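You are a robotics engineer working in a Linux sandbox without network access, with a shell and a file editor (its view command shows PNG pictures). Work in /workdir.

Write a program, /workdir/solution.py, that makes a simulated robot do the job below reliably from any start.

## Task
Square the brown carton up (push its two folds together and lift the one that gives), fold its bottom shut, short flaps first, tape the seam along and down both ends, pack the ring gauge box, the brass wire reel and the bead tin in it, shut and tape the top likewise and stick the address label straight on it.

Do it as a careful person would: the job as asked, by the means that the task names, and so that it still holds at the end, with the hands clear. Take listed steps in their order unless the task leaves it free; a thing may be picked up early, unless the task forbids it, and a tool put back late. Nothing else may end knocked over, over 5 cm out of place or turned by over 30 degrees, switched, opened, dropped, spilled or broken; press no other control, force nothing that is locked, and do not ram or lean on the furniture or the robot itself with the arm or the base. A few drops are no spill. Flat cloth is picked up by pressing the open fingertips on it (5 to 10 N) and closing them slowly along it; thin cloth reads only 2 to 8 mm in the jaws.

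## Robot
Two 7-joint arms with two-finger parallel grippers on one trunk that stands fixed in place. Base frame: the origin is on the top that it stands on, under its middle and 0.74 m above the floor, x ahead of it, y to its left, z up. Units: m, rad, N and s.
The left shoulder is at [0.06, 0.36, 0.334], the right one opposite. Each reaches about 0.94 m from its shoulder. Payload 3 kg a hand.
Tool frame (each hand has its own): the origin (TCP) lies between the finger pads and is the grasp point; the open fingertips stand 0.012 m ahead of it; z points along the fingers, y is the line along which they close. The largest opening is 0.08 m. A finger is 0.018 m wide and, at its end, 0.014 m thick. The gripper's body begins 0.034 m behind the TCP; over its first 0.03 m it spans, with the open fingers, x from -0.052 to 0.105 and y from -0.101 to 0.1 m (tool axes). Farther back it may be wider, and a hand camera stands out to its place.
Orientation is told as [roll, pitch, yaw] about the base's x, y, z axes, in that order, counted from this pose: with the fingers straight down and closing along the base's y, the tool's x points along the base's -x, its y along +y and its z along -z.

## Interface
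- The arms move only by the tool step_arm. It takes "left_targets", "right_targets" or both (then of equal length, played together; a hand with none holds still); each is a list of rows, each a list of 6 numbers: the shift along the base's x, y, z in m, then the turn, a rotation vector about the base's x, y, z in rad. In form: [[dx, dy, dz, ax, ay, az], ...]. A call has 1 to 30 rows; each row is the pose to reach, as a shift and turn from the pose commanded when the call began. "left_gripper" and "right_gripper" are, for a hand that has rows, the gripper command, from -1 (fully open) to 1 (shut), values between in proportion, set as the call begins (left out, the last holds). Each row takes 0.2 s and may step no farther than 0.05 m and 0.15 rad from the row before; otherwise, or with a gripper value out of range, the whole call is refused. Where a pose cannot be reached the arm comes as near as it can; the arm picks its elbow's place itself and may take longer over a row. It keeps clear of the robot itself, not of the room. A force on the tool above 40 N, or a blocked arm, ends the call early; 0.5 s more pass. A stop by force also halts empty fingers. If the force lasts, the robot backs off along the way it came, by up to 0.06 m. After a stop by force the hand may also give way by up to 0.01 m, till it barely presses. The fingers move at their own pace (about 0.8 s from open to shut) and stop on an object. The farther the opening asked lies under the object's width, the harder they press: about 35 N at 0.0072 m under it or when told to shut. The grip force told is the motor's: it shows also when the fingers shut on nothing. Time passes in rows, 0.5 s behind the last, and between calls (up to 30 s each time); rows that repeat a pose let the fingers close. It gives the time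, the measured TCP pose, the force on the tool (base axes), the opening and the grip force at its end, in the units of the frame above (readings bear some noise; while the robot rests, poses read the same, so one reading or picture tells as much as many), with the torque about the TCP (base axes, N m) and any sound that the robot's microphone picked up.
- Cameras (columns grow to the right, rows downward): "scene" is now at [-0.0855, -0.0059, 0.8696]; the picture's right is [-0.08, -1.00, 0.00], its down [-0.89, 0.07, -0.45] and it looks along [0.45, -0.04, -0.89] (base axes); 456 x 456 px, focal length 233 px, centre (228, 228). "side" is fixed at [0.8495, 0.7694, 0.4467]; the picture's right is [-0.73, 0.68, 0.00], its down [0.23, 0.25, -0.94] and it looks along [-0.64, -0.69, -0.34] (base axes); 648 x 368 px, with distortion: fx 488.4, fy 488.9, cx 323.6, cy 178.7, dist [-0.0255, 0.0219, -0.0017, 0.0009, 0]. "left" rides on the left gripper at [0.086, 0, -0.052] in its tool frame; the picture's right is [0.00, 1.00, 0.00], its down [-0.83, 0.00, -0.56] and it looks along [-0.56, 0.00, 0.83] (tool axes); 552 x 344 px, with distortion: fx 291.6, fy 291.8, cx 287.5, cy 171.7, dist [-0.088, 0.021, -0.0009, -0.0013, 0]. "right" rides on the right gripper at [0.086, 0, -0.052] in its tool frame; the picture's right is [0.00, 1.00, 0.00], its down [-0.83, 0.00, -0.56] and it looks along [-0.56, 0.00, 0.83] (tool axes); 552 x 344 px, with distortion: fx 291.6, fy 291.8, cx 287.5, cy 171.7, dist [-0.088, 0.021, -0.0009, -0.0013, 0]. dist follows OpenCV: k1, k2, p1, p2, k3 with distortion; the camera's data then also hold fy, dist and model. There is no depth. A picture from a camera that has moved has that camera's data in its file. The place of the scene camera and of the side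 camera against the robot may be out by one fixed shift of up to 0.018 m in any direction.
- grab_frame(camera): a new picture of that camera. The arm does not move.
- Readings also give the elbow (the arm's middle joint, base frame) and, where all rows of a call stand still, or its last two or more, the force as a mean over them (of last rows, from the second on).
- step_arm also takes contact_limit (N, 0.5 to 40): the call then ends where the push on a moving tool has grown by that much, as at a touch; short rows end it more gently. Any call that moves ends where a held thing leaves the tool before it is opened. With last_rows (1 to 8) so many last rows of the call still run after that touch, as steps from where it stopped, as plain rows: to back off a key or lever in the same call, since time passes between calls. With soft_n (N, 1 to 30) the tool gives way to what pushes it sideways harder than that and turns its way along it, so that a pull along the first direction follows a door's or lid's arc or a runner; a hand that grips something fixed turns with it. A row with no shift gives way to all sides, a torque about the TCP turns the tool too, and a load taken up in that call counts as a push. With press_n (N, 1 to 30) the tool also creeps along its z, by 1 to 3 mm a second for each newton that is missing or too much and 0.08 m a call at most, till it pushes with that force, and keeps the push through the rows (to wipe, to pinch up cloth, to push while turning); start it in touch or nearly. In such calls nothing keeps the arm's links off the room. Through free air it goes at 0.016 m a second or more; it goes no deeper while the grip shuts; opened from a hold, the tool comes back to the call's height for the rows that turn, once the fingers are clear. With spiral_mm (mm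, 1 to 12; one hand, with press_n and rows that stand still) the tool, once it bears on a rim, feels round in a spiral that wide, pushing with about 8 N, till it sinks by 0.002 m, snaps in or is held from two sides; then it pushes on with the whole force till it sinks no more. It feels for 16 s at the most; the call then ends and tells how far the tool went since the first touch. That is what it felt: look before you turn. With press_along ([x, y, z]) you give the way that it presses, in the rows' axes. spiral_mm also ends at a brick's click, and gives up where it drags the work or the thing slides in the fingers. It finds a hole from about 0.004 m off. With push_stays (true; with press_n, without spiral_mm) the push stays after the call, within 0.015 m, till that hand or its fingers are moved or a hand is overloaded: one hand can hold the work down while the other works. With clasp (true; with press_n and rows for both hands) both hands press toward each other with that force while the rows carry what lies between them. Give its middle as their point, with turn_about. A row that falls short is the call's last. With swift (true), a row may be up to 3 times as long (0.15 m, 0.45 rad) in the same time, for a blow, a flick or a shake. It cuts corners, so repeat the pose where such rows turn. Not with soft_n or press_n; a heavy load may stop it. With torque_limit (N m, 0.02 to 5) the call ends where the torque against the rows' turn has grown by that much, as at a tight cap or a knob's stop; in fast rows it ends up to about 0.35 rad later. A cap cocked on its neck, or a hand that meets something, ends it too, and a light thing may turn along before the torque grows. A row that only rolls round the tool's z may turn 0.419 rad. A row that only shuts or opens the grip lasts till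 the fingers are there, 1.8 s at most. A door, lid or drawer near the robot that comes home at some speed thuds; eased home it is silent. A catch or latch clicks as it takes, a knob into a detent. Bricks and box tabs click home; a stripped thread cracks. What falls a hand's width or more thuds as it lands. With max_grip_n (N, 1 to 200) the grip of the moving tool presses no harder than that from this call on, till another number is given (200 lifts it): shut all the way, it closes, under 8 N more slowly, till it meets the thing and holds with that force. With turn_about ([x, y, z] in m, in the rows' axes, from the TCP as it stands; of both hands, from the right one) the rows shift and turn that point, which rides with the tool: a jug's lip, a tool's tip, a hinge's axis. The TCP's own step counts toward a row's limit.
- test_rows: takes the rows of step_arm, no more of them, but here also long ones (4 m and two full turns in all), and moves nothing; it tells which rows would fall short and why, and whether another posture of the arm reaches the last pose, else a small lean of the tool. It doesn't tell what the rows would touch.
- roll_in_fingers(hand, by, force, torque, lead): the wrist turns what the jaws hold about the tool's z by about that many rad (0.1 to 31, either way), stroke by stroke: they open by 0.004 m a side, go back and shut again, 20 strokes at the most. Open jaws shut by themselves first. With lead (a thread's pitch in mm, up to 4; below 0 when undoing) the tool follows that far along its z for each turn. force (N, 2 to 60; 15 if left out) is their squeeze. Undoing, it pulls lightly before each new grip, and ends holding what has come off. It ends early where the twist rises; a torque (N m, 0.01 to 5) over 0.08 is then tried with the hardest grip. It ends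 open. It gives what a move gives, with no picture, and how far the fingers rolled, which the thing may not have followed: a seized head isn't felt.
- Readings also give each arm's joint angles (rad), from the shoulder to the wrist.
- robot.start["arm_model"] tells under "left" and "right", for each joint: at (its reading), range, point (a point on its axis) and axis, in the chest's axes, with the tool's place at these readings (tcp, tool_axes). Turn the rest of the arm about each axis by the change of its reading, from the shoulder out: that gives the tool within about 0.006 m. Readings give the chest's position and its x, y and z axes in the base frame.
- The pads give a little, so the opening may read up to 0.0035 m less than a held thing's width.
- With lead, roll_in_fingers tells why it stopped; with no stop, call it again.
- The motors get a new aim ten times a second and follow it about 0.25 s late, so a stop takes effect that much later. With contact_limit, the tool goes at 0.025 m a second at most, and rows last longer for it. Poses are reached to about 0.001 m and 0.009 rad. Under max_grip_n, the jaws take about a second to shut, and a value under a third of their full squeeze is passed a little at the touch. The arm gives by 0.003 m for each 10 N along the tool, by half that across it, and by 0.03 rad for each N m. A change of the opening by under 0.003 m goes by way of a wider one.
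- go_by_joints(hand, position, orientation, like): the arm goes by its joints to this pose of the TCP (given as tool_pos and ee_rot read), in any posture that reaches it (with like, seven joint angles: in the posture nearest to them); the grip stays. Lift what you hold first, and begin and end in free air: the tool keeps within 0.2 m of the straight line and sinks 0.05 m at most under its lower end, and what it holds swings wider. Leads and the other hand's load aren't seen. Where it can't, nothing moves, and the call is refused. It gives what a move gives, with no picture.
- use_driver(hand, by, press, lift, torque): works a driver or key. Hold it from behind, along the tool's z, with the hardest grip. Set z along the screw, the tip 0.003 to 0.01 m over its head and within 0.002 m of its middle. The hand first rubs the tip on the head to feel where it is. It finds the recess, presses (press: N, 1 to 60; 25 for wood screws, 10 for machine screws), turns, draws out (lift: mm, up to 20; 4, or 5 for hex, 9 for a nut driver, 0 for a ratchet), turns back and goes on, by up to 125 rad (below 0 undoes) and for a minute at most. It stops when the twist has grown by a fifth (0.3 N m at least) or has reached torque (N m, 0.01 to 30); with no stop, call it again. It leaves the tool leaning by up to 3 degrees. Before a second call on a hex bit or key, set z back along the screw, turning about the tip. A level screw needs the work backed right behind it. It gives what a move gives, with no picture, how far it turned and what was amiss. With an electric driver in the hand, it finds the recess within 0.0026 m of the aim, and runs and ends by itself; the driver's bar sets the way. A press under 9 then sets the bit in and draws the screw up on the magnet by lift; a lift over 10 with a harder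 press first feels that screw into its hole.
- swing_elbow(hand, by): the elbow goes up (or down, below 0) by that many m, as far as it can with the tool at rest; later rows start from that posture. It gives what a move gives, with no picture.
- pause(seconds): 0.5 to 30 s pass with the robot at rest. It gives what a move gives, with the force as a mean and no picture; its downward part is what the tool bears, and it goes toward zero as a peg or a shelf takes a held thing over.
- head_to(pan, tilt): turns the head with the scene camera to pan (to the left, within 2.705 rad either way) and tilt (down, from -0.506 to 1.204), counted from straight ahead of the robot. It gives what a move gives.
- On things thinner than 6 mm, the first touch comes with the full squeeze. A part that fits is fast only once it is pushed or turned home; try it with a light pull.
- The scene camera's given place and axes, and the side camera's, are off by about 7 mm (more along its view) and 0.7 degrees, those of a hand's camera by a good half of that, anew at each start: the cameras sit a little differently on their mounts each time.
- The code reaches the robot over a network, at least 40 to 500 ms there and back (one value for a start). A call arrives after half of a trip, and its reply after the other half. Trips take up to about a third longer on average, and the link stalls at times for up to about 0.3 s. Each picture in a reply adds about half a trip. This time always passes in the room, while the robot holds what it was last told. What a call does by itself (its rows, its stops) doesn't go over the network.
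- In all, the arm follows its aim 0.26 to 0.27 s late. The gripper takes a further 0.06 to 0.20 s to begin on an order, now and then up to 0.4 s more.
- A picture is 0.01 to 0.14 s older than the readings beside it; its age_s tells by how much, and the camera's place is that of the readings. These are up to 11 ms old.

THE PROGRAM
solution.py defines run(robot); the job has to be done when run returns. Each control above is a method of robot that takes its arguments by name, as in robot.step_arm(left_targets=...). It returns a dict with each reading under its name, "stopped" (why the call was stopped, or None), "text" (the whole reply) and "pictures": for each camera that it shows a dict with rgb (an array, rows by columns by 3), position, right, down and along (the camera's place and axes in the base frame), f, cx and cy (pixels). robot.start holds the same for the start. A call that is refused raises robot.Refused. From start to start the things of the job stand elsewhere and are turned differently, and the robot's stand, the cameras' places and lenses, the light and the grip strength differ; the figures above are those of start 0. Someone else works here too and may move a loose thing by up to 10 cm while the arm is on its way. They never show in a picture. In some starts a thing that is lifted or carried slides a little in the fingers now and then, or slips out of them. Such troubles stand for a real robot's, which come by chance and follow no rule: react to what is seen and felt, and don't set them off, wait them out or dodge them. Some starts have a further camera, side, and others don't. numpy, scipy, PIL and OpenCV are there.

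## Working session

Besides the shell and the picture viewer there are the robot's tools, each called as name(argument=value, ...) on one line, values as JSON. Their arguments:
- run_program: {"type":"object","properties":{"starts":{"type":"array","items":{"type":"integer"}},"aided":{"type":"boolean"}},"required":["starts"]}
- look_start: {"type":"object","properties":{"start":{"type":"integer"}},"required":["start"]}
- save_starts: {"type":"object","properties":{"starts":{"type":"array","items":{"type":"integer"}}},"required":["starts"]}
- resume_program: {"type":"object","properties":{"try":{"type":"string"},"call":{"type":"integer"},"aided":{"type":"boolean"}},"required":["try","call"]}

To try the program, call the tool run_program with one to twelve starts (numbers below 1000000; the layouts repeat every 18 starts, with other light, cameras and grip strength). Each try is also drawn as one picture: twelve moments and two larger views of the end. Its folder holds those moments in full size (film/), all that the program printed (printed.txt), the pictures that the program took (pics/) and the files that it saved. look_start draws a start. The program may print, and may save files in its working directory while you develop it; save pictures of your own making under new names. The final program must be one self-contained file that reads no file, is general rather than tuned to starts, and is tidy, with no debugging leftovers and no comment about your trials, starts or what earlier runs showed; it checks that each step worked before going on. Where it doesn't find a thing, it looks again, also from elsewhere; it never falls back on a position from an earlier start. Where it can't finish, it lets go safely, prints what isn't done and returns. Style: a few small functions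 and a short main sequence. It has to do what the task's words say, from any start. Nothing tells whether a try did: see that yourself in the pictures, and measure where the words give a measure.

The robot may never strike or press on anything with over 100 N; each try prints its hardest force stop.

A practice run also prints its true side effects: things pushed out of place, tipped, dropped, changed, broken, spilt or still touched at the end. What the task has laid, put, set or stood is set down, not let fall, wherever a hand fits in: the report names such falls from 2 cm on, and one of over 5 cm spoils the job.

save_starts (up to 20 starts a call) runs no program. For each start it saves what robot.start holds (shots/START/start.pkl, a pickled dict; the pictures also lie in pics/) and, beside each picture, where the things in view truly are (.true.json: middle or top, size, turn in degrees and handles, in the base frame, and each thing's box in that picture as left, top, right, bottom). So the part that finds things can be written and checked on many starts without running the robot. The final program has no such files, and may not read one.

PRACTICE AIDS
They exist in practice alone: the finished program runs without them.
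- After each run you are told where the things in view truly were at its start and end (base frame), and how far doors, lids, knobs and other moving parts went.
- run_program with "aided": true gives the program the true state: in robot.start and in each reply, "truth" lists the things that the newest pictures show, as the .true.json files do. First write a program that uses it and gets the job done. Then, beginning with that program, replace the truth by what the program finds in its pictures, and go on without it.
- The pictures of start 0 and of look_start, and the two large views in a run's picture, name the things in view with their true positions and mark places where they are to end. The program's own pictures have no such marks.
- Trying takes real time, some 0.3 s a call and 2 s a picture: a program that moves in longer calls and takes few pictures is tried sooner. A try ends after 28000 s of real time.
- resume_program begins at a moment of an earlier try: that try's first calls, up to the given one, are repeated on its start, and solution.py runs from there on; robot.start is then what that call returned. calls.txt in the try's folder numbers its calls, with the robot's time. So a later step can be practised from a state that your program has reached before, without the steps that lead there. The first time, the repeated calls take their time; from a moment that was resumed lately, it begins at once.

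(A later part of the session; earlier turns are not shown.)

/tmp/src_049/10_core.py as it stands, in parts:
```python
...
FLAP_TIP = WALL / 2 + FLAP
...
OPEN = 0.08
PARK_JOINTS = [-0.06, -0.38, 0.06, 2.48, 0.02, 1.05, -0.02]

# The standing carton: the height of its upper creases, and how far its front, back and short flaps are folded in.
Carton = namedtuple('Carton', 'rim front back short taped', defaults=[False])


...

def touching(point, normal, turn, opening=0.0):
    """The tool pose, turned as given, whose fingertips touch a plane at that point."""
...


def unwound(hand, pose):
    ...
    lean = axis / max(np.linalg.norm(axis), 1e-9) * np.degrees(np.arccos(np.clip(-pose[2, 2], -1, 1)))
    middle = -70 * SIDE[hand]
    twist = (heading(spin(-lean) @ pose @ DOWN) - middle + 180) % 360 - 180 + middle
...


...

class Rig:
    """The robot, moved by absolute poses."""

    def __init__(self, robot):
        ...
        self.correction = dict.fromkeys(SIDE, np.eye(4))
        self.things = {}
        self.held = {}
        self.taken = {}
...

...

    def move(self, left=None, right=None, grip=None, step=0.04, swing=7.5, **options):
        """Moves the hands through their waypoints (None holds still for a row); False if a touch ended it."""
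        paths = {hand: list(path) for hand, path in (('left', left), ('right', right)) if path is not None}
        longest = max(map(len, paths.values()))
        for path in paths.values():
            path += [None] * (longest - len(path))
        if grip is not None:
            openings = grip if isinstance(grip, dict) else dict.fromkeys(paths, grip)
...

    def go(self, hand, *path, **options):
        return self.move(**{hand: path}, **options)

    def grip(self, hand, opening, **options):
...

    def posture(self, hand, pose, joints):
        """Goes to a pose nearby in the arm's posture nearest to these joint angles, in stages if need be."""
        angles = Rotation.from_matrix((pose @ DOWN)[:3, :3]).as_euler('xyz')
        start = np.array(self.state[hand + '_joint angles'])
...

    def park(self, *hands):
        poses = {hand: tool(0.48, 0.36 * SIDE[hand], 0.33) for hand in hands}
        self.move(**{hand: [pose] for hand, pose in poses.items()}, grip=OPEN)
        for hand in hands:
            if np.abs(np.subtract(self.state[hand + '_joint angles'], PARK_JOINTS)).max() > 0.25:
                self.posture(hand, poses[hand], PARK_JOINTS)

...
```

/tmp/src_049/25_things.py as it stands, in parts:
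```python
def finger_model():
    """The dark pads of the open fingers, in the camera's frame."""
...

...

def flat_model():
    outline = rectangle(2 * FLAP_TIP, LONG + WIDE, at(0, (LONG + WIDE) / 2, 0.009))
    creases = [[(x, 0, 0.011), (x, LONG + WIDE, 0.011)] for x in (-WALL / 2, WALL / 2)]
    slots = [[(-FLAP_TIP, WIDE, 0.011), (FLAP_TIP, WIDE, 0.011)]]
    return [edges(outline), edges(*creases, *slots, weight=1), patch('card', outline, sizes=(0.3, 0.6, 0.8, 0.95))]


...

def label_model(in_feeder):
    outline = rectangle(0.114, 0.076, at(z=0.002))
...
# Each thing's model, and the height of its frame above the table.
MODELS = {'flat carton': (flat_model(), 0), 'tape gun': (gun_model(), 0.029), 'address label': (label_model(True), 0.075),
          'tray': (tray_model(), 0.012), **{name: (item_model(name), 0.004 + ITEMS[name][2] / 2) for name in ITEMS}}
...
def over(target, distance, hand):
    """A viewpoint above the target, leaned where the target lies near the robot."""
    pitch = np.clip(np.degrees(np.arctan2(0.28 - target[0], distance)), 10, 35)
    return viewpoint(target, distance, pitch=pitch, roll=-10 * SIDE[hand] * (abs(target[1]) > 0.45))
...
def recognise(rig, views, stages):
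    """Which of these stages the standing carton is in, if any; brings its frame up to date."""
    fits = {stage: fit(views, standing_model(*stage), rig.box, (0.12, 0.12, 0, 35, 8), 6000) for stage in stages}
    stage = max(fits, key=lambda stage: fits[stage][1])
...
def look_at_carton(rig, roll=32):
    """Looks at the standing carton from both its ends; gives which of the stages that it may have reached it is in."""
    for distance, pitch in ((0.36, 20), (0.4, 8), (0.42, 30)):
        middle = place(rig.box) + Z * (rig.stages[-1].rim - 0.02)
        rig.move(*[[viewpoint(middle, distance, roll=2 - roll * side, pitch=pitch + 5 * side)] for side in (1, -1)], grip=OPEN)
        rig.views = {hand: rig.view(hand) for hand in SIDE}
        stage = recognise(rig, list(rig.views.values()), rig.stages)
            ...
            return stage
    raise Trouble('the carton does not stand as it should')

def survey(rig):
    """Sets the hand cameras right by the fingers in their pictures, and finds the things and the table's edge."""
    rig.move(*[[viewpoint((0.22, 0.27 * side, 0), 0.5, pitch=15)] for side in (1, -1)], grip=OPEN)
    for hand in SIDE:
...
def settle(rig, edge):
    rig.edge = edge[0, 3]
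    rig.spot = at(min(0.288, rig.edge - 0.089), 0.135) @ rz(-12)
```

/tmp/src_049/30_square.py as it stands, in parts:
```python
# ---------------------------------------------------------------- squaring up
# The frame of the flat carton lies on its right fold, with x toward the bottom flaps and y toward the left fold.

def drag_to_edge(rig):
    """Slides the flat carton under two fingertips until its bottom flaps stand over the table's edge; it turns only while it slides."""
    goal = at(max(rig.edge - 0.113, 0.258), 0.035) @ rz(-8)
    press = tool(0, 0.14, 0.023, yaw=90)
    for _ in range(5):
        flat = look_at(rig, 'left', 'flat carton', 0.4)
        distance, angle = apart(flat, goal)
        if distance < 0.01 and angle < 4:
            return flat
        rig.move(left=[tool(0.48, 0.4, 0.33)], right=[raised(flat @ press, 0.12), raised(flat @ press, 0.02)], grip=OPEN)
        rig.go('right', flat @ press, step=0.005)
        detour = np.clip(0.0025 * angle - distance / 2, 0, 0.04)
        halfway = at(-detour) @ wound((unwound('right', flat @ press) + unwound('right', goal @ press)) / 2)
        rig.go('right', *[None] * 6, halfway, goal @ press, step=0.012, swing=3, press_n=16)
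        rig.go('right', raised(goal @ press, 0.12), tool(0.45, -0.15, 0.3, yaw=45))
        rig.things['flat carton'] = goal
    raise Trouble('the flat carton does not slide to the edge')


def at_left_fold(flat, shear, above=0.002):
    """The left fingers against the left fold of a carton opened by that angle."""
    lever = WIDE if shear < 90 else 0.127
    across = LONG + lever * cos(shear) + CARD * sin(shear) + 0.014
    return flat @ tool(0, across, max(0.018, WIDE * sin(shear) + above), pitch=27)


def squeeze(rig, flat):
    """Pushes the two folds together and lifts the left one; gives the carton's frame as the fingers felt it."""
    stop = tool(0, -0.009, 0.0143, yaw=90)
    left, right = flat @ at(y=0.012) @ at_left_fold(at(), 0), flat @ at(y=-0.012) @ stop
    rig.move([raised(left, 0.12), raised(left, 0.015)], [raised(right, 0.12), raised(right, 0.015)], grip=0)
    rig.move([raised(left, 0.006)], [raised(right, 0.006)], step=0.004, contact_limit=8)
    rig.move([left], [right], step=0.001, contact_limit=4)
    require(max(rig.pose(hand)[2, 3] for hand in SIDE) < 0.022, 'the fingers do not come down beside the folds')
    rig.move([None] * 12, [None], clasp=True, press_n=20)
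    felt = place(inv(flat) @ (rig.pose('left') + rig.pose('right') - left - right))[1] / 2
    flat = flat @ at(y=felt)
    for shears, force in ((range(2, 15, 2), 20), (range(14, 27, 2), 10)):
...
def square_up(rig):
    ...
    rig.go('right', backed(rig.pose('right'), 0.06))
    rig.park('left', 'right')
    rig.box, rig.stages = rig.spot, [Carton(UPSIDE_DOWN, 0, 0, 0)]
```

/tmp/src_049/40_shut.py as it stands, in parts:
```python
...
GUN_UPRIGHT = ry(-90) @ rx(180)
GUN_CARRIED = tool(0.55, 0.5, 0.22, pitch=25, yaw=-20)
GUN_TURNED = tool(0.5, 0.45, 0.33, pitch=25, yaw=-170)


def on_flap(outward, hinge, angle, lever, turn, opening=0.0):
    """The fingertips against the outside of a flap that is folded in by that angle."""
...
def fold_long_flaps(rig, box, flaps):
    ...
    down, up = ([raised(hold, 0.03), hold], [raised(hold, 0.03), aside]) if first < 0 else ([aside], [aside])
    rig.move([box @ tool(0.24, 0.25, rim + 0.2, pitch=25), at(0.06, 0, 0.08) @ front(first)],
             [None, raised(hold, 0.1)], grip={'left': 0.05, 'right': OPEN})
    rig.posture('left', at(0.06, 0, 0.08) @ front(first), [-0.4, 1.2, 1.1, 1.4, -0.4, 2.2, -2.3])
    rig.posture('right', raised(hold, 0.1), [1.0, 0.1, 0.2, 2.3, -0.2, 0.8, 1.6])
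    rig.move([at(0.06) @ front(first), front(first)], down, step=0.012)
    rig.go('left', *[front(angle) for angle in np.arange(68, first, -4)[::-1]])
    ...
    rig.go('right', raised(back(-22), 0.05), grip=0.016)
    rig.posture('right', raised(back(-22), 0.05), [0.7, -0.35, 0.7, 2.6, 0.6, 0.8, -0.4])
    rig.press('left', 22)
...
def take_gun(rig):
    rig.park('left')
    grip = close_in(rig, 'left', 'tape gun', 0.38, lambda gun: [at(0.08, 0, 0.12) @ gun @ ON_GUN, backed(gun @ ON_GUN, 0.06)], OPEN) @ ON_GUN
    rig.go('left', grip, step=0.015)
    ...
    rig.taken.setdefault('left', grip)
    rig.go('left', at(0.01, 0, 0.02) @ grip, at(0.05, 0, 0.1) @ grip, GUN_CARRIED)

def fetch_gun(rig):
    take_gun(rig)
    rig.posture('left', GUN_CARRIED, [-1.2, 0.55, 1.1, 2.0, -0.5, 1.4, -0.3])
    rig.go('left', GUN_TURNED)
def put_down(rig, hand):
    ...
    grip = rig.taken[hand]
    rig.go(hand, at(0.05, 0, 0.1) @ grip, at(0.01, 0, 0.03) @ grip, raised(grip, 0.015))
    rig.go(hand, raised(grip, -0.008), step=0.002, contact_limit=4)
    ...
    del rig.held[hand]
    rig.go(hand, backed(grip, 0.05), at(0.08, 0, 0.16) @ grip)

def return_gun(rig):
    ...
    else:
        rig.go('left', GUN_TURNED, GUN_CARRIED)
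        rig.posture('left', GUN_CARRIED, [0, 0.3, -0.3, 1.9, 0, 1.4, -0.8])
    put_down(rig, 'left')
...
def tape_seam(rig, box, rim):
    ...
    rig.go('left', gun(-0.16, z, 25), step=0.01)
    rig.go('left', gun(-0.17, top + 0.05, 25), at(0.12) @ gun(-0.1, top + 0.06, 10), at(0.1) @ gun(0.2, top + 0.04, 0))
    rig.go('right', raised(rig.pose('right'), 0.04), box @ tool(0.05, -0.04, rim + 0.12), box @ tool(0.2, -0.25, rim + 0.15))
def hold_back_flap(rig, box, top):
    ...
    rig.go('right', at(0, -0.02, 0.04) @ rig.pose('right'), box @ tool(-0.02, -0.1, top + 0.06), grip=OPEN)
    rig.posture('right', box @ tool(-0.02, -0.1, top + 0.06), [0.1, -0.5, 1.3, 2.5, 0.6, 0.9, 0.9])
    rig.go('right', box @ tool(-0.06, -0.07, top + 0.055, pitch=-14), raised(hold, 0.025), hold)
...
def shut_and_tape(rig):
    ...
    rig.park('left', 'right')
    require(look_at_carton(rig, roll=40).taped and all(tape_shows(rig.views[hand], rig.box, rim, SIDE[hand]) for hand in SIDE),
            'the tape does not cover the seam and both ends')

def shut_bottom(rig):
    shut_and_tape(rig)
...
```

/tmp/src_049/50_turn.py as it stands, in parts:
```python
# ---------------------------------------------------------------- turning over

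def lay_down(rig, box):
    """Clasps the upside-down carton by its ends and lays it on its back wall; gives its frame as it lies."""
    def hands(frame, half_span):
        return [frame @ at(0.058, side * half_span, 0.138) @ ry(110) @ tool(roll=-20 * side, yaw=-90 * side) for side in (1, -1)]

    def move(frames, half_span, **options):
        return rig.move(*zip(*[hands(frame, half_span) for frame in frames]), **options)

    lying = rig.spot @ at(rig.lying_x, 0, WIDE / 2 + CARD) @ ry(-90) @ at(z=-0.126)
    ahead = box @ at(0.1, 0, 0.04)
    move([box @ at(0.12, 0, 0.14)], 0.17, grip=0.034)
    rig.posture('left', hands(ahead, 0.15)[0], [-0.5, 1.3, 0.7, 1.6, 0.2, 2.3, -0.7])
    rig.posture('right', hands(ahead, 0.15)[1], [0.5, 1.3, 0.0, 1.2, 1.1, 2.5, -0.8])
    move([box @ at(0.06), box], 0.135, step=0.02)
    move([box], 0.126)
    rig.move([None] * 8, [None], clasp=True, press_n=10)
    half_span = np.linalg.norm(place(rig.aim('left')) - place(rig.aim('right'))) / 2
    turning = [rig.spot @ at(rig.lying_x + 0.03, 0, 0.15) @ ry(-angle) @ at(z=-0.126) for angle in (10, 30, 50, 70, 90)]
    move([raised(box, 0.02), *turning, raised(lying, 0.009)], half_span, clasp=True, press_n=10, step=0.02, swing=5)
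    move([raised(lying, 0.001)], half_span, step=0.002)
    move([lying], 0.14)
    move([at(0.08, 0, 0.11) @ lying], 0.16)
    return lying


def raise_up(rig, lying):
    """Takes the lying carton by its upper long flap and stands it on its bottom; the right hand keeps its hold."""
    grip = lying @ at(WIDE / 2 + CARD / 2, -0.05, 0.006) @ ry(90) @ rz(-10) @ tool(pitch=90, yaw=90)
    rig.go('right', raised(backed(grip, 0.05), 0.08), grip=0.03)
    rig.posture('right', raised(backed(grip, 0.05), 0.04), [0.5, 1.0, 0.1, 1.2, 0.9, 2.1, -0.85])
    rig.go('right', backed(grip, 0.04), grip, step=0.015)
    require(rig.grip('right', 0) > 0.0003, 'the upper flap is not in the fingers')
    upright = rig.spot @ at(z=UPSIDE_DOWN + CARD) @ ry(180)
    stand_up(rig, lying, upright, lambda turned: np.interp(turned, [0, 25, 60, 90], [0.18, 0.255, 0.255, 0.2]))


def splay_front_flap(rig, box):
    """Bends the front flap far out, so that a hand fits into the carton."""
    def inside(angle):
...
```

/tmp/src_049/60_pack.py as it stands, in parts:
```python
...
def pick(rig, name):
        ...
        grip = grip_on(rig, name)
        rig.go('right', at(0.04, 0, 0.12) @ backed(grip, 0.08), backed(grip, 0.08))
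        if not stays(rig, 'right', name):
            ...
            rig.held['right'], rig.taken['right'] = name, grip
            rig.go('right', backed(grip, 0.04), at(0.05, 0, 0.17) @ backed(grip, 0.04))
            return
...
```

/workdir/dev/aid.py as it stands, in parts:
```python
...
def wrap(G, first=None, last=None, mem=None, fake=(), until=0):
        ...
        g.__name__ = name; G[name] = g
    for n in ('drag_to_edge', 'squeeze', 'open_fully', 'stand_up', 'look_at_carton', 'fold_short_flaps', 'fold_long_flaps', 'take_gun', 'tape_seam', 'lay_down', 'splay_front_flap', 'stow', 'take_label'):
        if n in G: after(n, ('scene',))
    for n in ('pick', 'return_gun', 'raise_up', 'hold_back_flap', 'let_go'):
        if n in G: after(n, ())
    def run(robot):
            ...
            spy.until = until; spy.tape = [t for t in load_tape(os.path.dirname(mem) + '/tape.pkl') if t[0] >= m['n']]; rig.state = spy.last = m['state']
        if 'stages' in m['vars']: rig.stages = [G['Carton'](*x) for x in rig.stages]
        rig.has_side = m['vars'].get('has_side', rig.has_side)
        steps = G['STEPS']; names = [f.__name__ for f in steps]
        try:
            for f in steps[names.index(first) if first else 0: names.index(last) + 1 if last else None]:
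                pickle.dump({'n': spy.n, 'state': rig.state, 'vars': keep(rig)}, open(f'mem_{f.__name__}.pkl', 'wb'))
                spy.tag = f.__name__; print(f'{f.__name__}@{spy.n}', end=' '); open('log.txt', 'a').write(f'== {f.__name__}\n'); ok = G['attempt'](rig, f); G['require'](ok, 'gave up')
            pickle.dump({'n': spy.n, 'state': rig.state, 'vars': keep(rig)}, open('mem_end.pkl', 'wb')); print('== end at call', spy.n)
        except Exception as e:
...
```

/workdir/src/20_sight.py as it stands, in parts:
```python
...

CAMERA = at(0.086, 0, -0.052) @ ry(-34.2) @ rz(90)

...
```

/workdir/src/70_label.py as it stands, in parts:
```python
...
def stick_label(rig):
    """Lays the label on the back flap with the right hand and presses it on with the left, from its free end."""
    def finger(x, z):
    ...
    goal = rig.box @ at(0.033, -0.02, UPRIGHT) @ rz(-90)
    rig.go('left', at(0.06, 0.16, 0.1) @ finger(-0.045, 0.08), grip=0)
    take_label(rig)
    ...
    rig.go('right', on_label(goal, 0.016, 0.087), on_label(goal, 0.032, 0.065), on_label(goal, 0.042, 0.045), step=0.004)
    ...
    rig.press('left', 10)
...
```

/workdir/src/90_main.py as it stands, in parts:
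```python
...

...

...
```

View /tmp/m.png

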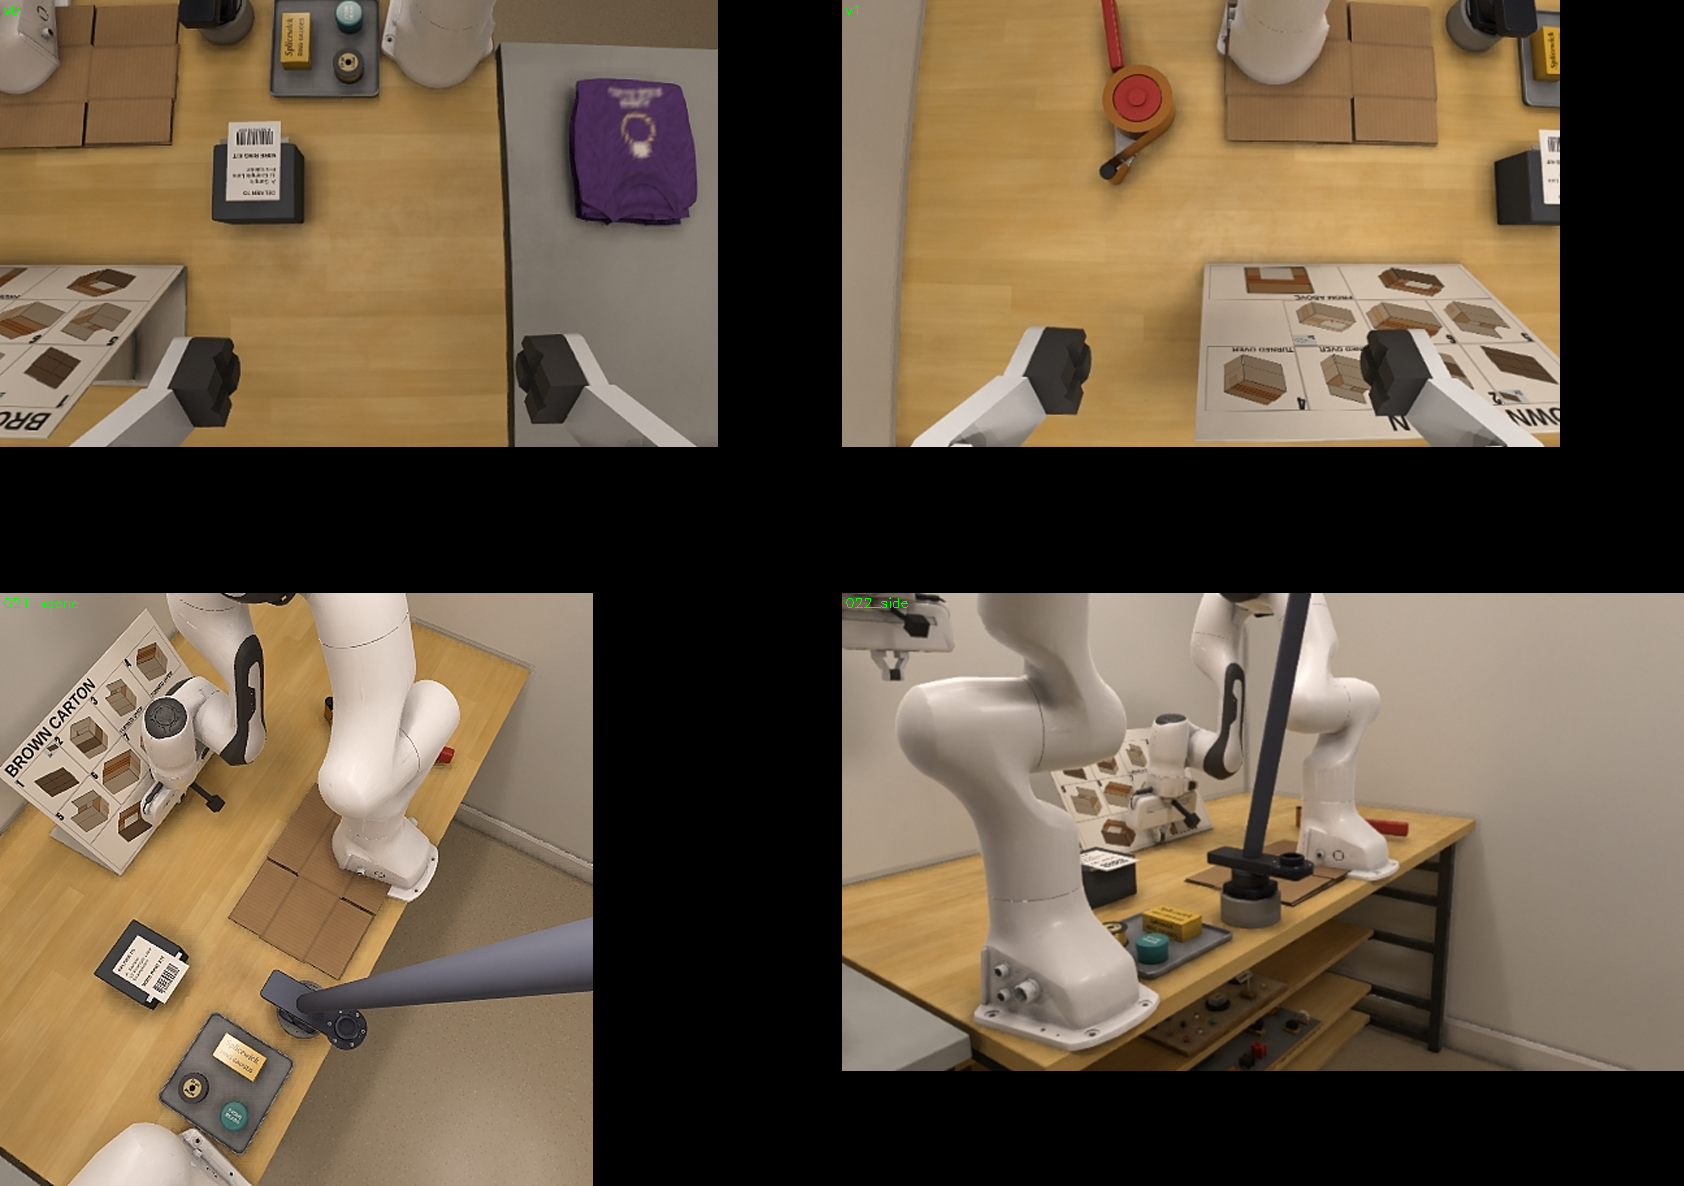

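```bash
cd /workdir; python - <<'E'
import re
def sub(f,*pairs):
    s=open(f).read()
    for a,b in pairs:
        assert a in s,(f,a); s=s.replace(a,b)
    open(f,'w').write(s)
sub('src/10_core.py',
("""# The standing carton: the height of its upper creases, and how far its front, back and short flaps are folded in.
Carton = namedtuple('Carton', 'rim front back short taped', defaults=[False])
""","""# The stages of the carton. Lying on a long wall: how far its walls are opened.
# Standing: the height of its upper creases, and how far its front, back and short flaps are folded in.
Lying = namedtuple('Lying', 'shear taped', defaults=[False])
Standing = namedtuple('Standing', 'rim front back short taped', defaults=[False])
FLAT = Lying(2)
"""),
("""def touching(""","""def bearing(hand, pose):
    x, y, _ = place(pose) - SHOULDER[hand]
    return np.degrees(np.arctan2(y, x))


def beyond(hand, pose, distance, height):
    \"\"\"The pose, raised and shifted away from that arm's base.\"\"\"
    angle = bearing(hand, pose)
    return at(distance * cos(angle), distance * sin(angle), height) @ pose


def touching("""),
("middle = -70 * SIDE[hand]","middle = bearing(hand, pose) - 45 * SIDE[hand]"),
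('''    """The robot, moved by absolute poses."""''','''    """The robot, moved by absolute poses; left and right name the hands that work at these ends of the carton."""'''),
("""        self.things = {}
""","""        self.left, self.right = SIDE
        self.stages = [FLAT]
        self.things = {}
        self.homes = {}
"""),
("""    def move(self, left=None, right=None, grip=None, step=0.04, swing=7.5, **options):""","""    def follow(self, paths, grip=None, step=0.04, swing=7.5, **options):"""),
("""        paths = {hand: list(path) for hand, path in (('left', left), ('right', right)) if path is not None}
        longest = max(map(len, paths.values()))
        for path in paths.values():
            path += [None] * (longest - len(path))
""","""        longest = max(map(len, paths.values()))
        paths = {hand: [*path] + [None] * (longest - len(path)) for hand, path in paths.items()}
"""),
("""    def go(self, hand, *path, **options):
        return self.move(**{hand: path}, **options)
""","""    def move(self, left, right, **options):
        return self.follow({self.left: left, self.right: right}, **options)

    def go(self, hand, *path, **options):
        return self.follow({hand: path}, **options)
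"""),
("""    def posture(self, hand, pose, joints):
        \"\"\"Goes to a pose nearby in the arm's posture nearest to these joint angles, in stages if need be.\"\"\"
""","""    def posture(self, hand, pose, purpose):
        \"\"\"Goes to a pose nearby in the arm's posture for that purpose, in stages if need be.\"\"\"
        joints = POSTURES[purpose][self.left != 'left']
"""),
("""        poses = {hand: tool(0.48, 0.36 * SIDE[hand], 0.33) for hand in hands}
        self.move(**{hand: [pose] for hand, pose in poses.items()}, grip=OPEN)
""","""        self.follow({hand: [PARKED[hand]] for hand in hands}, grip=OPEN)
"""),
("PARK_JOINTS)).max()","POSTURES['park'][0])).max()"),
("self.posture(hand, poses[hand], PARK_JOINTS)","self.posture(hand, PARKED[hand], 'park')"),
("PARK_JOINTS = [-0.06, -0.38, 0.06, 2.48, 0.02, 1.05, -0.02]\n",""),
("""class Rig:""","""PARKED = {hand: tool(0.48, 0.36 * side, 0.33) for hand, side in SIDE.items()}

# Joint angles from which each job keeps clear of the joints' limits and of the other arm,
# with the carton's front turned away from the robot and turned toward it.
POSTURES = {
    'park': ([-0.06, -0.38, 0.06, 2.48, 0.02, 1.05, -0.02], [-0.06, -0.38, 0.06, 2.48, 0.02, 1.05, -0.02]),
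    'left fold': ([0, 0, 0, 2, 0, 1, 0], [0, 0, 0, 2, 0, 1, 0]),
    'right fold': ([0, 0, 0, 2, 0, 1, 0], [0, 0, 0, 2, 0, 1, 0]),
    'upper flap': ([0.5, 1.0, 0.1, 1.2, 0.9, 2.1, -0.85], [0, 0, 0, 2, 0, 1, 0]),
    'front flap': ([-0.4, 1.2, 1.1, 1.4, -0.4, 2.2, -2.3], [0, 0, 0, 2, 0, 1, 0]),
    'short flaps': ([1.0, 0.1, 0.2, 2.3, -0.2, 0.8, 1.6], [0, 0, 0, 2, 0, 1, 0]),
    'back flap': ([0.7, -0.35, 0.7, 2.6, 0.6, 0.8, -0.4], [0, 0, 0, 2, 0, 1, 0]),
    'taping': ([-1.2, 0.55, 1.1, 2.0, -0.5, 1.4, -0.3], [0, 0, 0, 2, 0, 1, 0]),
    'beside the gun': ([0.1, -0.5, 1.3, 2.5, 0.6, 0.9, 0.9], [0, 0, 0, 2, 0, 1, 0]),
    'gun back': ([0, 0.3, -0.3, 1.9, 0, 1.4, -0.8], [0, 0, 0, 2, 0, 1, 0]),
    'left end': ([-0.5, 1.3, 0.7, 1.6, 0.2, 2.3, -0.7], [0, 0, 0, 2, 0, 1, 0]),
    'right end': ([0.5, 1.3, 0.0, 1.2, 1.1, 2.5, -0.8], [0, 0, 0, 2, 0, 1, 0]),
}


class Rig:"""))
sub('src/25_things.py',
("""def flat_model():
    outline = rectangle(2 * FLAP_TIP, LONG + WIDE, at(0, (LONG + WIDE) / 2, 0.009))
    creases = [[(x, 0, 0.011), (x, LONG + WIDE, 0.011)] for x in (-WALL / 2, WALL / 2)]
    slots = [[(-FLAP_TIP, WIDE, 0.011), (FLAP_TIP, WIDE, 0.011)]]
    return [edges(outline), edges(*creases, *slots, weight=1), patch('card', outline, sizes=(0.3, 0.6, 0.8, 0.95))]
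""","""def lying_model(shear, taped):
    back = WALL / 2 + CARD if taped else FLAP_TIP
    folds = [(y + up * WIDE * cos(shear), 1.5 * CARD + up * WIDE * sin(shear))
             for y, up in ((-LONG / 2, 0), (-LONG / 2, 1), (LONG / 2, 1), (LONG / 2, 0))][:3 + (shear > 50)]
    front, rear, *creases = [[(x, *fold) for fold in folds] for x in (FLAP_TIP, -back, WALL / 2, -WALL / 2)]
    outline = front + rear[::-1] + front[:1]
    walls = [[front[k], front[k + 1], rear[k + 1], rear[k], front[k]] for k in range(len(folds) - 1)]
    return [edges(outline), edges(*creases, *zip(front[1:-1], rear[1:-1]), weight=1), patch('card', *walls, sizes=(0.3, 0.6, 0.8, 0.93))]
"""),
("def label_model(","""def leaflet_model():
    board = rectangle(0.325, 0.42, BOARD)
    return [edges(board), patch('wood', board, sizes=(0.97,), weight=-0.7), patch('wood', board, sizes=(1.1,), weight=0.5)]


def label_model("""),
("CAMERA = at","CAMERA = at") if False else ("def finger_model():","BOARD = at(z=0.133) @ ry(54)\n\n\ndef finger_model():"),
("(flat_model(), 0), ","(lying_model(*FLAT), 0), 'leaflet': (leaflet_model(), 0), "),
("np.clip(np.degrees(np.arctan2(0.28 - target[0], distance)), 10, 35)","np.interp(target[0], [0, 0.2, 0.36, 0.55], [35, 10, 10, -20])"),
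("fit(views, standing_model(*stage), rig.box,","fit(views, (lying_model if isinstance(stage, Lying) else standing_model)(*stage), rig.box,\n                      "),
("""Which of these stages the standing carton""","""Which of these stages the carton"""),
("""Looks at the standing carton""","""Looks at the carton"""),
("""        middle = place(rig.box) + Z * (rig.stages[-1].rim - 0.02)
        rig.move(*[[viewpoint(middle, distance, roll=2 - roll * side, pitch=pitch + 5 * side)] for side in (1, -1)], grip=OPEN)
""","""        middle = place(rig.box) + 0.125 * Z
        pitch -= np.interp(middle[0], [0.33, 0.5], [0, 25])
        rig.follow({hand: [viewpoint(middle, distance, roll=2 - roll * side, pitch=pitch + 5 * side)] for hand, side in SIDE.items()}, grip=OPEN)
"""),
("'the carton does not stand as it should'","'the carton is not as it should be'"),
("rig.move(*[[viewpoint((0.22, 0.27 * side, 0), 0.5, pitch=15)] for side in (1, -1)], grip=OPEN)","rig.follow({hand: [viewpoint((0.22, 0.27 * side, 0), 0.5, pitch=15)] for hand, side in SIDE.items()}, grip=OPEN)"),
("""    rig.edge = edge[0, 3]
    rig.spot = at(min(0.288, rig.edge - 0.089), 0.135) @ rz(-12)
""","""    rig.spot = at(min(0.288, edge[0, 3] - 0.089), 0.135) @ rz(-12)
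    rig.bed = at(min(0.278, edge[0, 3] - 0.054), 0.135) @ rz(-12)
    rig.lean = 20
"""))
open('src/30_square.py','w').write('''# ---------------------------------------------------------------- squaring up
# The carton's frame lies on the table under the middle of its walls, with y along its long walls.
# While it lies, x points to the flaps by which it will be stood up.

NOTCH = 0.05


def slide(rig, name, goal, touches):
    """Slides a thing under two fingertips, set down where they keep clearest of the robot; it turns only while it slides."""
    for _ in range(5):
        hand = nearer_hand(rig.things.get(name, goal) @ middle_of(name))
        thing = look_at(rig, hand, name, 0.4)
        distance, angle = apart(thing, goal)
        if distance < 0.01 and angle < 4:
            return thing
        rig.park(hand)
        hand, touch = touches
        detour = np.clip(0.0025 * angle - distance / 2, 0, 0.04)
        halfway = beyond(hand, wound((unwound(hand, thing @ touch) + unwound(hand, goal @ touch)) / 2), -detour, 0)
        rig.go(hand, raised(thing @ touch, 0.15), raised(thing @ touch, 0.02), grip=OPEN)
        rig.go(hand, thing @ touch, step=0.005)
        rig.go(hand, *[None] * 6, halfway, goal @ touch, step=0.012, swing=3, press_n=16, press_along=[0, 0, -1])
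        rig.go(hand, raised(goal @ touch, 0.15))
        rig.park(hand)
        rig.things[name] = goal
    raise Trouble(f'the {name} does not slide to its place')


def nearer_hand(pose):
    return 'left' if pose[1, 3] > 0 else 'right'


def at_left_fold(rig, shear):
    """Open fingers astride the left fold: one pushes it, the other keeps the wall above from tipping up."""
    lean = np.interp(shear, [0, 40, 90, 135], [12, 18, 18, 2])
    depth = NOTCH * sin(lean)
    across = LONG / 2 + WIDE * cos(shear) + CARD * sin(shear) - depth * min(sin(lean), cos(shear) / sin(shear))
    height = max(2 * CARD + WIDE * sin(shear) - depth, 0.0045)
    return rig.box @ tool(0, across, height, roll=-lean, pitch=rig.lean + 5) @ at(0.009, -NOTCH / 2, -0.012)


def at_right_fold(rig, shear):
    """Shut fingers as a stop for the right fold; the hand leans and draws back as the wall comes up."""
    lean = np.clip(shear - 45, 0, 28)
    across = min(-CARD * sin(shear), 0.079 * cos(shear) / sin(shear) - 0.016) - LONG / 2
    return rig.box @ tool(0, across, 0.0023 + 0.018 * sin(lean), roll=lean, yaw=90) @ at(0.009, 0, -0.012)


def give_way(rig, left, right):
    """Pushes the folds of the flat carton together and lifts the left one, which then gives."""
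    rig.move([None] * 12, [None], clasp=True, press_n=20)
    rig.box = rig.box @ at(y=place(inv(rig.box) @ (rig.pose(rig.left) + rig.pose(rig.right) - left - right))[1] / 2)
    for shears, force in ((range(2, 15, 2), 20), (range(14, 27, 2), 10)):
        path = [at_left_fold(rig, shear) for shear in shears]
        offset = at(*(place(rig.aim(rig.left)) - place(path[0]))[:2])
        rig.move([offset @ pose for pose in path], [None], clasp=True, press_n=force)


def push_open(rig, first):
    """Opens the walls well past square, so that they spring back to square."""
    aside = at(*0.012 * rig.box[:3, 1])
    left, right = aside @ at_left_fold(rig, first), inv(aside) @ at_right_fold(rig, first)
    rig.move([raised(left, 0.12)], [raised(right, 0.15)], grip={rig.left: NOTCH, rig.right: 0})
    rig.posture(rig.left, raised(left, 0.12), 'left fold')
    rig.posture(rig.right, raised(right, 0.15), 'right fold')
    rig.move([raised(left, 0.015)], [raised(right, 0.015)])
    rig.move([raised(left, 0.006)], [raised(right, 0.006)], step=0.004, contact_limit=8)
    rig.move([left], [right], step=0.001, contact_limit=4)
    require(apart(rig.pose(rig.right), right)[0] < 0.006, 'the fingers do not come down beside the folds')
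    if first == FLAT.shear:
        give_way(rig, left, right)
    shears = range(max(first, 29), 111, 3)
    rig.move([at_left_fold(rig, shear) for shear in shears], [at_right_fold(rig, shear) for shear in shears])
    rig.go(rig.right, at(*-0.08 * rig.box[:3, 1] + 0.05 * Z) @ rig.pose(rig.right))
    rig.go(rig.left, *[at_left_fold(rig, shear) for shear in range(113, 138, 3)], None)
    rig.call('pause', seconds=15)
    rig.go(rig.left, *[at_left_fold(rig, shear) for shear in range(131, 79, -3)])
    rig.move([raised(rig.pose(rig.left), 0.06)], [raised(rig.pose(rig.right), 0.15)])
    rig.park(*SIDE)


def square_up(rig):
    if rig.stages == [FLAT] or look_at_carton(rig) == FLAT:
        rig.box = slide(rig, 'flat carton', rig.bed, (rig.right, tool(0, 0.03, 0.023, yaw=90)))
    first = rig.stages[0].shear
    rig.stages = [Lying(shear) for shear in (FLAT.shear, 20, 40, 60, 75, 90)]
    if first < 90:
        push_open(rig, first)
    require(look_at_carton(rig).shear == 90, 'the walls do not stand square')


def stand_up(rig):
    """Takes the lying carton by its upper long flap and stands it on its other end."""
    stage = look_at_carton(rig)
    if isinstance(stage, Standing):
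        return
    rim = UPRIGHT if stage.taped else UPSIDE_DOWN
    grip = at(FLAP_TIP - 0.006, -0.05, WIDE + 1.5 * CARD) @ rz(-10) @ tool(pitch=90, yaw=90)
    start, end = rig.box @ grip, rig.spot @ at(WIDE / 2 + CARD, 0, rim - WALL / 2) @ ry(-90) @ grip
    rig.park(*SIDE)
    rig.go(rig.right, raised(backed(start, 0.05), 0.08), grip=0.03)
    rig.posture(rig.right, raised(backed(start, 0.05), 0.04), 'upper flap')
    rig.go(rig.right, backed(start, 0.04), start, step=0.015)
    require(rig.grip(rig.right, 0) > 0.0003, 'the upper flap is not in the fingers')
    rig.stages.append(Standing(rim, 0, 0, 0))
    path = [wound(unwound(rig.right, start) * (1 - part) + unwound(rig.right, end) * part) for part in np.linspace(0, 1, 10)]
    for pose, turned in zip(path, range(0, 91, 10)):
        pose[2, 3] = 0.025 + end[2, 3] * sin(turned) + start[2, 3] * cos(turned)
    rig.go(rig.right, *path, raised(end, 0.008), step=0.025, swing=5)
    rig.go(rig.right, raised(end, -0.004), step=0.002, contact_limit=3)
    rig.grip(rig.right, 0.03)
    rig.go(rig.right, backed(rig.pose(rig.right), 0.06))
    rig.park(*SIDE)
    rig.box = rig.spot
    require(isinstance(look_at_carton(rig), Standing), 'the carton does not stand')
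''')
# 40_shut
s=open('src/40_shut.py').read()
s=s.replace("'left'","rig.left").replace("'right'","rig.right").replace('Carton(','Standing(')
s=s[:s.index('def shut_bottom')]
open('src/40_shut.py','w').write(s)
sub('src/40_shut.py',
("""GUN_CARRIED = tool(0.55, 0.5, 0.22, pitch=25, yaw=-20)
GUN_TURNED = tool(0.5, 0.45, 0.33, pitch=25, yaw=-170)
""","""GUN_CARRIED = {'left': tool(0.55, 0.5, 0.22, pitch=25, yaw=-20), 'right': tool(0.4, -0.65, 0.25, yaw=-100)}
GUN_TURNED = {'left': tool(0.5, 0.45, 0.33, pitch=25, yaw=-170), 'right': tool(0.45, -0.5, 0.36, pitch=-25, yaw=10)}
"""),
("""def on_flap(""","""def shifted(box, pose, x=0.0, y=0.0, z=0.0):
    \"\"\"The pose, shifted along the carton's axes.\"\"\"
    return at(*box[:3, :3] @ (x, y, z)) @ pose


def on_flap("""),
("at(0.06, 0, 0.08) @ front(first)","shifted(box, front(first), 0.06, 0, 0.08)"),
("at(0.06) @ front(first)","shifted(box, front(first), 0.06)"),
("[-0.4, 1.2, 1.1, 1.4, -0.4, 2.2, -2.3]","'front flap'"),
("[1.0, 0.1, 0.2, 2.3, -0.2, 0.8, 1.6]","'short flaps'"),
("[0.7, -0.35, 0.7, 2.6, 0.6, 0.8, -0.4]","'back flap'"),
("at(0.03, 0.03, 0.08) @ rig.pose(rig.left), viewpoint(place(box) + Z * rim, 0.3, roll=-35, pitch=20, yaw=-90)","shifted(box, rig.pose(rig.left), 0.03, 0.03, 0.08), box @ viewpoint(Z * rim, 0.3, roll=-38, pitch=rig.lean - 6, yaw=-80)"),
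("[at(0.08, 0, 0.12) @ gun @ ON_GUN,","[beyond(rig.left, gun @ ON_GUN, 0.08, 0.12),"),
("at(0.01, 0, 0.02) @ grip, at(0.05, 0, 0.1) @ grip, GUN_CARRIED)","beyond(rig.left, grip, 0.01, 0.02), beyond(rig.left, grip, 0.05, 0.1), GUN_CARRIED[rig.left])"),
("GUN_CARRIED, [-1.2, 0.55, 1.1, 2.0, -0.5, 1.4, -0.3]","GUN_CARRIED[rig.left], 'taping'"),
("rig.go(rig.left, GUN_TURNED)","rig.go(rig.left, GUN_TURNED[rig.left])"),
("at(0.05, 0, 0.1) @ grip, at(0.01, 0, 0.03) @ grip","beyond(hand, grip, 0.05, 0.1), beyond(hand, grip, 0.01, 0.03)"),
("at(0.08, 0, 0.16) @ grip","beyond(hand, grip, 0.08, 0.16)"),
("GUN_TURNED, GUN_CARRIED)","GUN_TURNED[rig.left], GUN_CARRIED[rig.left])"),
("GUN_CARRIED, [0, 0.3, -0.3, 1.9, 0, 1.4, -0.8]","GUN_CARRIED[rig.left], 'gun back'"),
("at(0.12) @ gun(-0.1, top + 0.06, 10), at(0.1) @ gun(0.2, top + 0.04, 0))","shifted(box, gun(-0.1, top + 0.06, 10), 0.12), shifted(box, gun(0.2, top + 0.04, 0), 0.1))"),
("at(0, -0.02, 0.04) @ rig.pose(rig.right)","shifted(box, rig.pose(rig.right), 0, -0.02, 0.04)"),
("[0.1, -0.5, 1.3, 2.5, 0.6, 0.9, 0.9]","'beside the gun'"),
("    rig.go(rig.left, tool(0.5, 0.4, 0.36, pitch=20, yaw=-90), grip=OPEN)\n",""),
("rig.park(rig.left, rig.right)","rig.park(*SIDE)"),
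("all(tape_shows(rig.views[hand], rig.box, rim, SIDE[hand]) for hand in SIDE),","all(tape_shows(rig.views[hand], rig.box, rim, side)\n                                                      for hand, side in ((rig.left, 1), (rig.right, -1))),"),
)
open('src/50_turn.py','w').write('''# ---------------------------------------------------------------- turning over

def lay_down(rig):
    """Clasps the upside-down carton by its ends and lays it on its back wall."""
    def hands(frame, half_span):
        return [frame @ at(0.058, side * half_span, 0.138) @ ry(90 + rig.lean) @ tool(roll=-20 * side, yaw=-90 * side) for side in (1, -1)]

    def move(frames, half_span, **options):
        return rig.move(*zip(*[hands(frame, half_span) for frame in frames]), **options)

    def turned(angle, x, z):
        return rig.bed @ at(x, 0, z) @ ry(-angle) @ at(z=WALL / 2 - UPSIDE_DOWN)

    if isinstance(look_at_carton(rig), Lying):
        return
    box, lying = rig.box, turned(90, 0, WIDE / 2 + CARD)
    rig.park(*SIDE)
    move([box @ at(0.12, 0, 0.14)], 0.17, grip=0.034)
    for hand, pose, purpose in zip((rig.left, rig.right), hands(box @ at(0.1, 0, 0.04), 0.15), ('left end', 'right end')):
        rig.posture(hand, pose, purpose)
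    move([box @ at(0.06), box], 0.135, step=0.02)
    move([box], 0.126)
    rig.stages.append(Lying(90, True))
    rig.move([None] * 8, [None], clasp=True, press_n=10)
    half_span = np.linalg.norm(place(rig.aim(rig.left)) - place(rig.aim(rig.right))) / 2
    turning = [turned(angle, 0.03, 0.15) for angle in (10, 30, 50, 70, 90)]
    move([raised(box, 0.02), *turning, raised(lying, 0.009)], half_span, clasp=True, press_n=10, step=0.02, swing=5)
    move([raised(lying, 0.001)], half_span, step=0.002)
    move([lying], 0.14)
    move([turned(90, 0.08, 0.19)], 0.16)
    rig.park(*SIDE)
    rig.box = rig.bed
    require(isinstance(look_at_carton(rig), Lying), 'the carton does not lie on its side')


def splay_front_flap(rig):
    """Holds the carton by its back flap and bends the front flap far out, so that a hand fits in."""
    def inside(angle):
        pitch = np.interp(angle, [-120, -60, 0], [35, 10, 5])
        along, normal = Z * cos(angle) - X * sin(angle), -X * cos(angle) - Z * sin(angle)
        return box @ touching(np.array([WIDE / 2, 0.045, UPRIGHT]) + 0.058 * along, normal, tool(pitch=pitch, yaw=180), 0.04)

    if look_at_carton(rig).front < 0:
        return
    box = rig.box
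    grip = box @ tool(-WIDE / 2 - CARD / 2, -0.05, UPRIGHT + FLAP - 0.006, roll=10, yaw=90)
    rig.park(*SIDE)
    rig.go(rig.right, backed(grip, 0.08), grip=0.03)
    rig.go(rig.right, grip, step=0.015)
    require(rig.grip(rig.right, 0) > 0.0003, 'the back flap is not in the fingers')
    rig.press(rig.right, 15)
    rig.stages.append(Standing(UPRIGHT, SPLAY, 0, 0))
    rig.go(rig.left, shifted(box, inside(10), 0.08, 0.08, 0.12), raised(inside(10), 0.05), grip=0.04)
    rig.go(rig.left, *[inside(angle) for angle in range(10, -129, -6)], step=0.012)
    rig.call('pause', seconds=8)
    rig.go(rig.left, *[inside(angle) for angle in range(-120, -49, 10)], shifted(box, inside(-50), 0.04, 0.04, 0.1))
    rig.grip(rig.right, 0.03)
    rig.go(rig.right, backed(grip, 0.06))
    rig.park(*SIDE)
    require(look_at_carton(rig).front < 0, 'the front flap does not stay out')


''')
sub('src/60_pack.py',("at(0.04, 0, 0.12) @ backed(grip, 0.08)","beyond('right', backed(grip, 0.08), 0.04, 0.12)"),("at(0.05, 0, 0.17) @ backed(grip, 0.04)","beyond('right', backed(grip, 0.04), 0.05, 0.17)"),("rig.park('left', 'right')","rig.park(*SIDE)"))
s=open('src/70_label.py').read()
s=s.replace("'left'","rig.left").replace("'right'","rig.right").replace("rig.park(rig.left, rig.right)","rig.park(*SIDE)")
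s=s.replace("at(0.06, 0.16, 0.1) @ finger(-0.045, 0.08)","shifted(rig.box, finger(-0.045, 0.08), 0.03, 0.16, 0.1)").replace("at(0.05) @ finger(-0.08, 0.06)","shifted(rig.box, finger(-0.08, 0.06), 0.05)").replace("viewpoint(place(goal), 0.33, roll=50, pitch=15)","rig.box @ viewpoint((0.033, -0.02, UPRIGHT), 0.33, roll=47, pitch=rig.lean)").replace("on the back flap","on the front flap")
open('src/70_label.py','w').write(s)
sub('src/90_main.py',("[survey, square_up, shut_bottom, turn_over, pack, shut_top, stick_label]","[survey, square_up, stand_up, shut_and_tape, lay_down, stand_up, splay_front_flap, pack, shut_and_tape, stick_label]"))
sub('dev/aid.py',("[G['Carton'](*x) for x in rig.stages]","[G['Standing' if len(x) > 2 else 'Lying'](*x) for x in rig.stages]"),
("names = [f.__name__ for f in steps]","names = [f.__name__.split('_')[0] + ('2' if f in steps[:i] else '') for i, f in enumerate(steps)]"),
("for f in steps[names.index(first) if first else 0: names.index(last) + 1 if last else None]:","for f, nm in list(zip(steps, names))[names.index(first) if first else 0: names.index(last) + 1 if last else None]:"),
("open(f'mem_{f.__name__}.pkl'","open(f'mem_{nm}.pkl'"),("spy.tag = f.__name__; print(f'{f.__name__}@{spy.n}', end=' '); open('log.txt', 'a').write(f'== {f.__name__}\\n')","spy.tag = nm; print(f'{nm}@{spy.n}', end=' '); open('log.txt', 'a').write(f'== {nm}\\n')"),
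("('drag_to_edge', 'squeeze', 'open_fully', 'stand_up', 'look_at_carton', 'fold_short_flaps', 'fold_long_flaps', 'take_gun', 'tape_seam', 'lay_down', 'splay_front_flap', 'stow', 'take_label')","('slide', 'give_way', 'look_at_carton', 'fold_long_flaps', 'take_gun', 'tape_seam', 'stow', 'take_label')"),
("('pick', 'return_gun', 'raise_up', 'hold_back_flap', 'let_go')","('pick', 'return_gun', 'push_open', 'fold_short_flaps', 'hold_back_flap', 'let_go')"))
E
python dev/mk.py; grep -n "rig.left\|rig.right" src/40_shut.py | wc -l
```

```text
43
```

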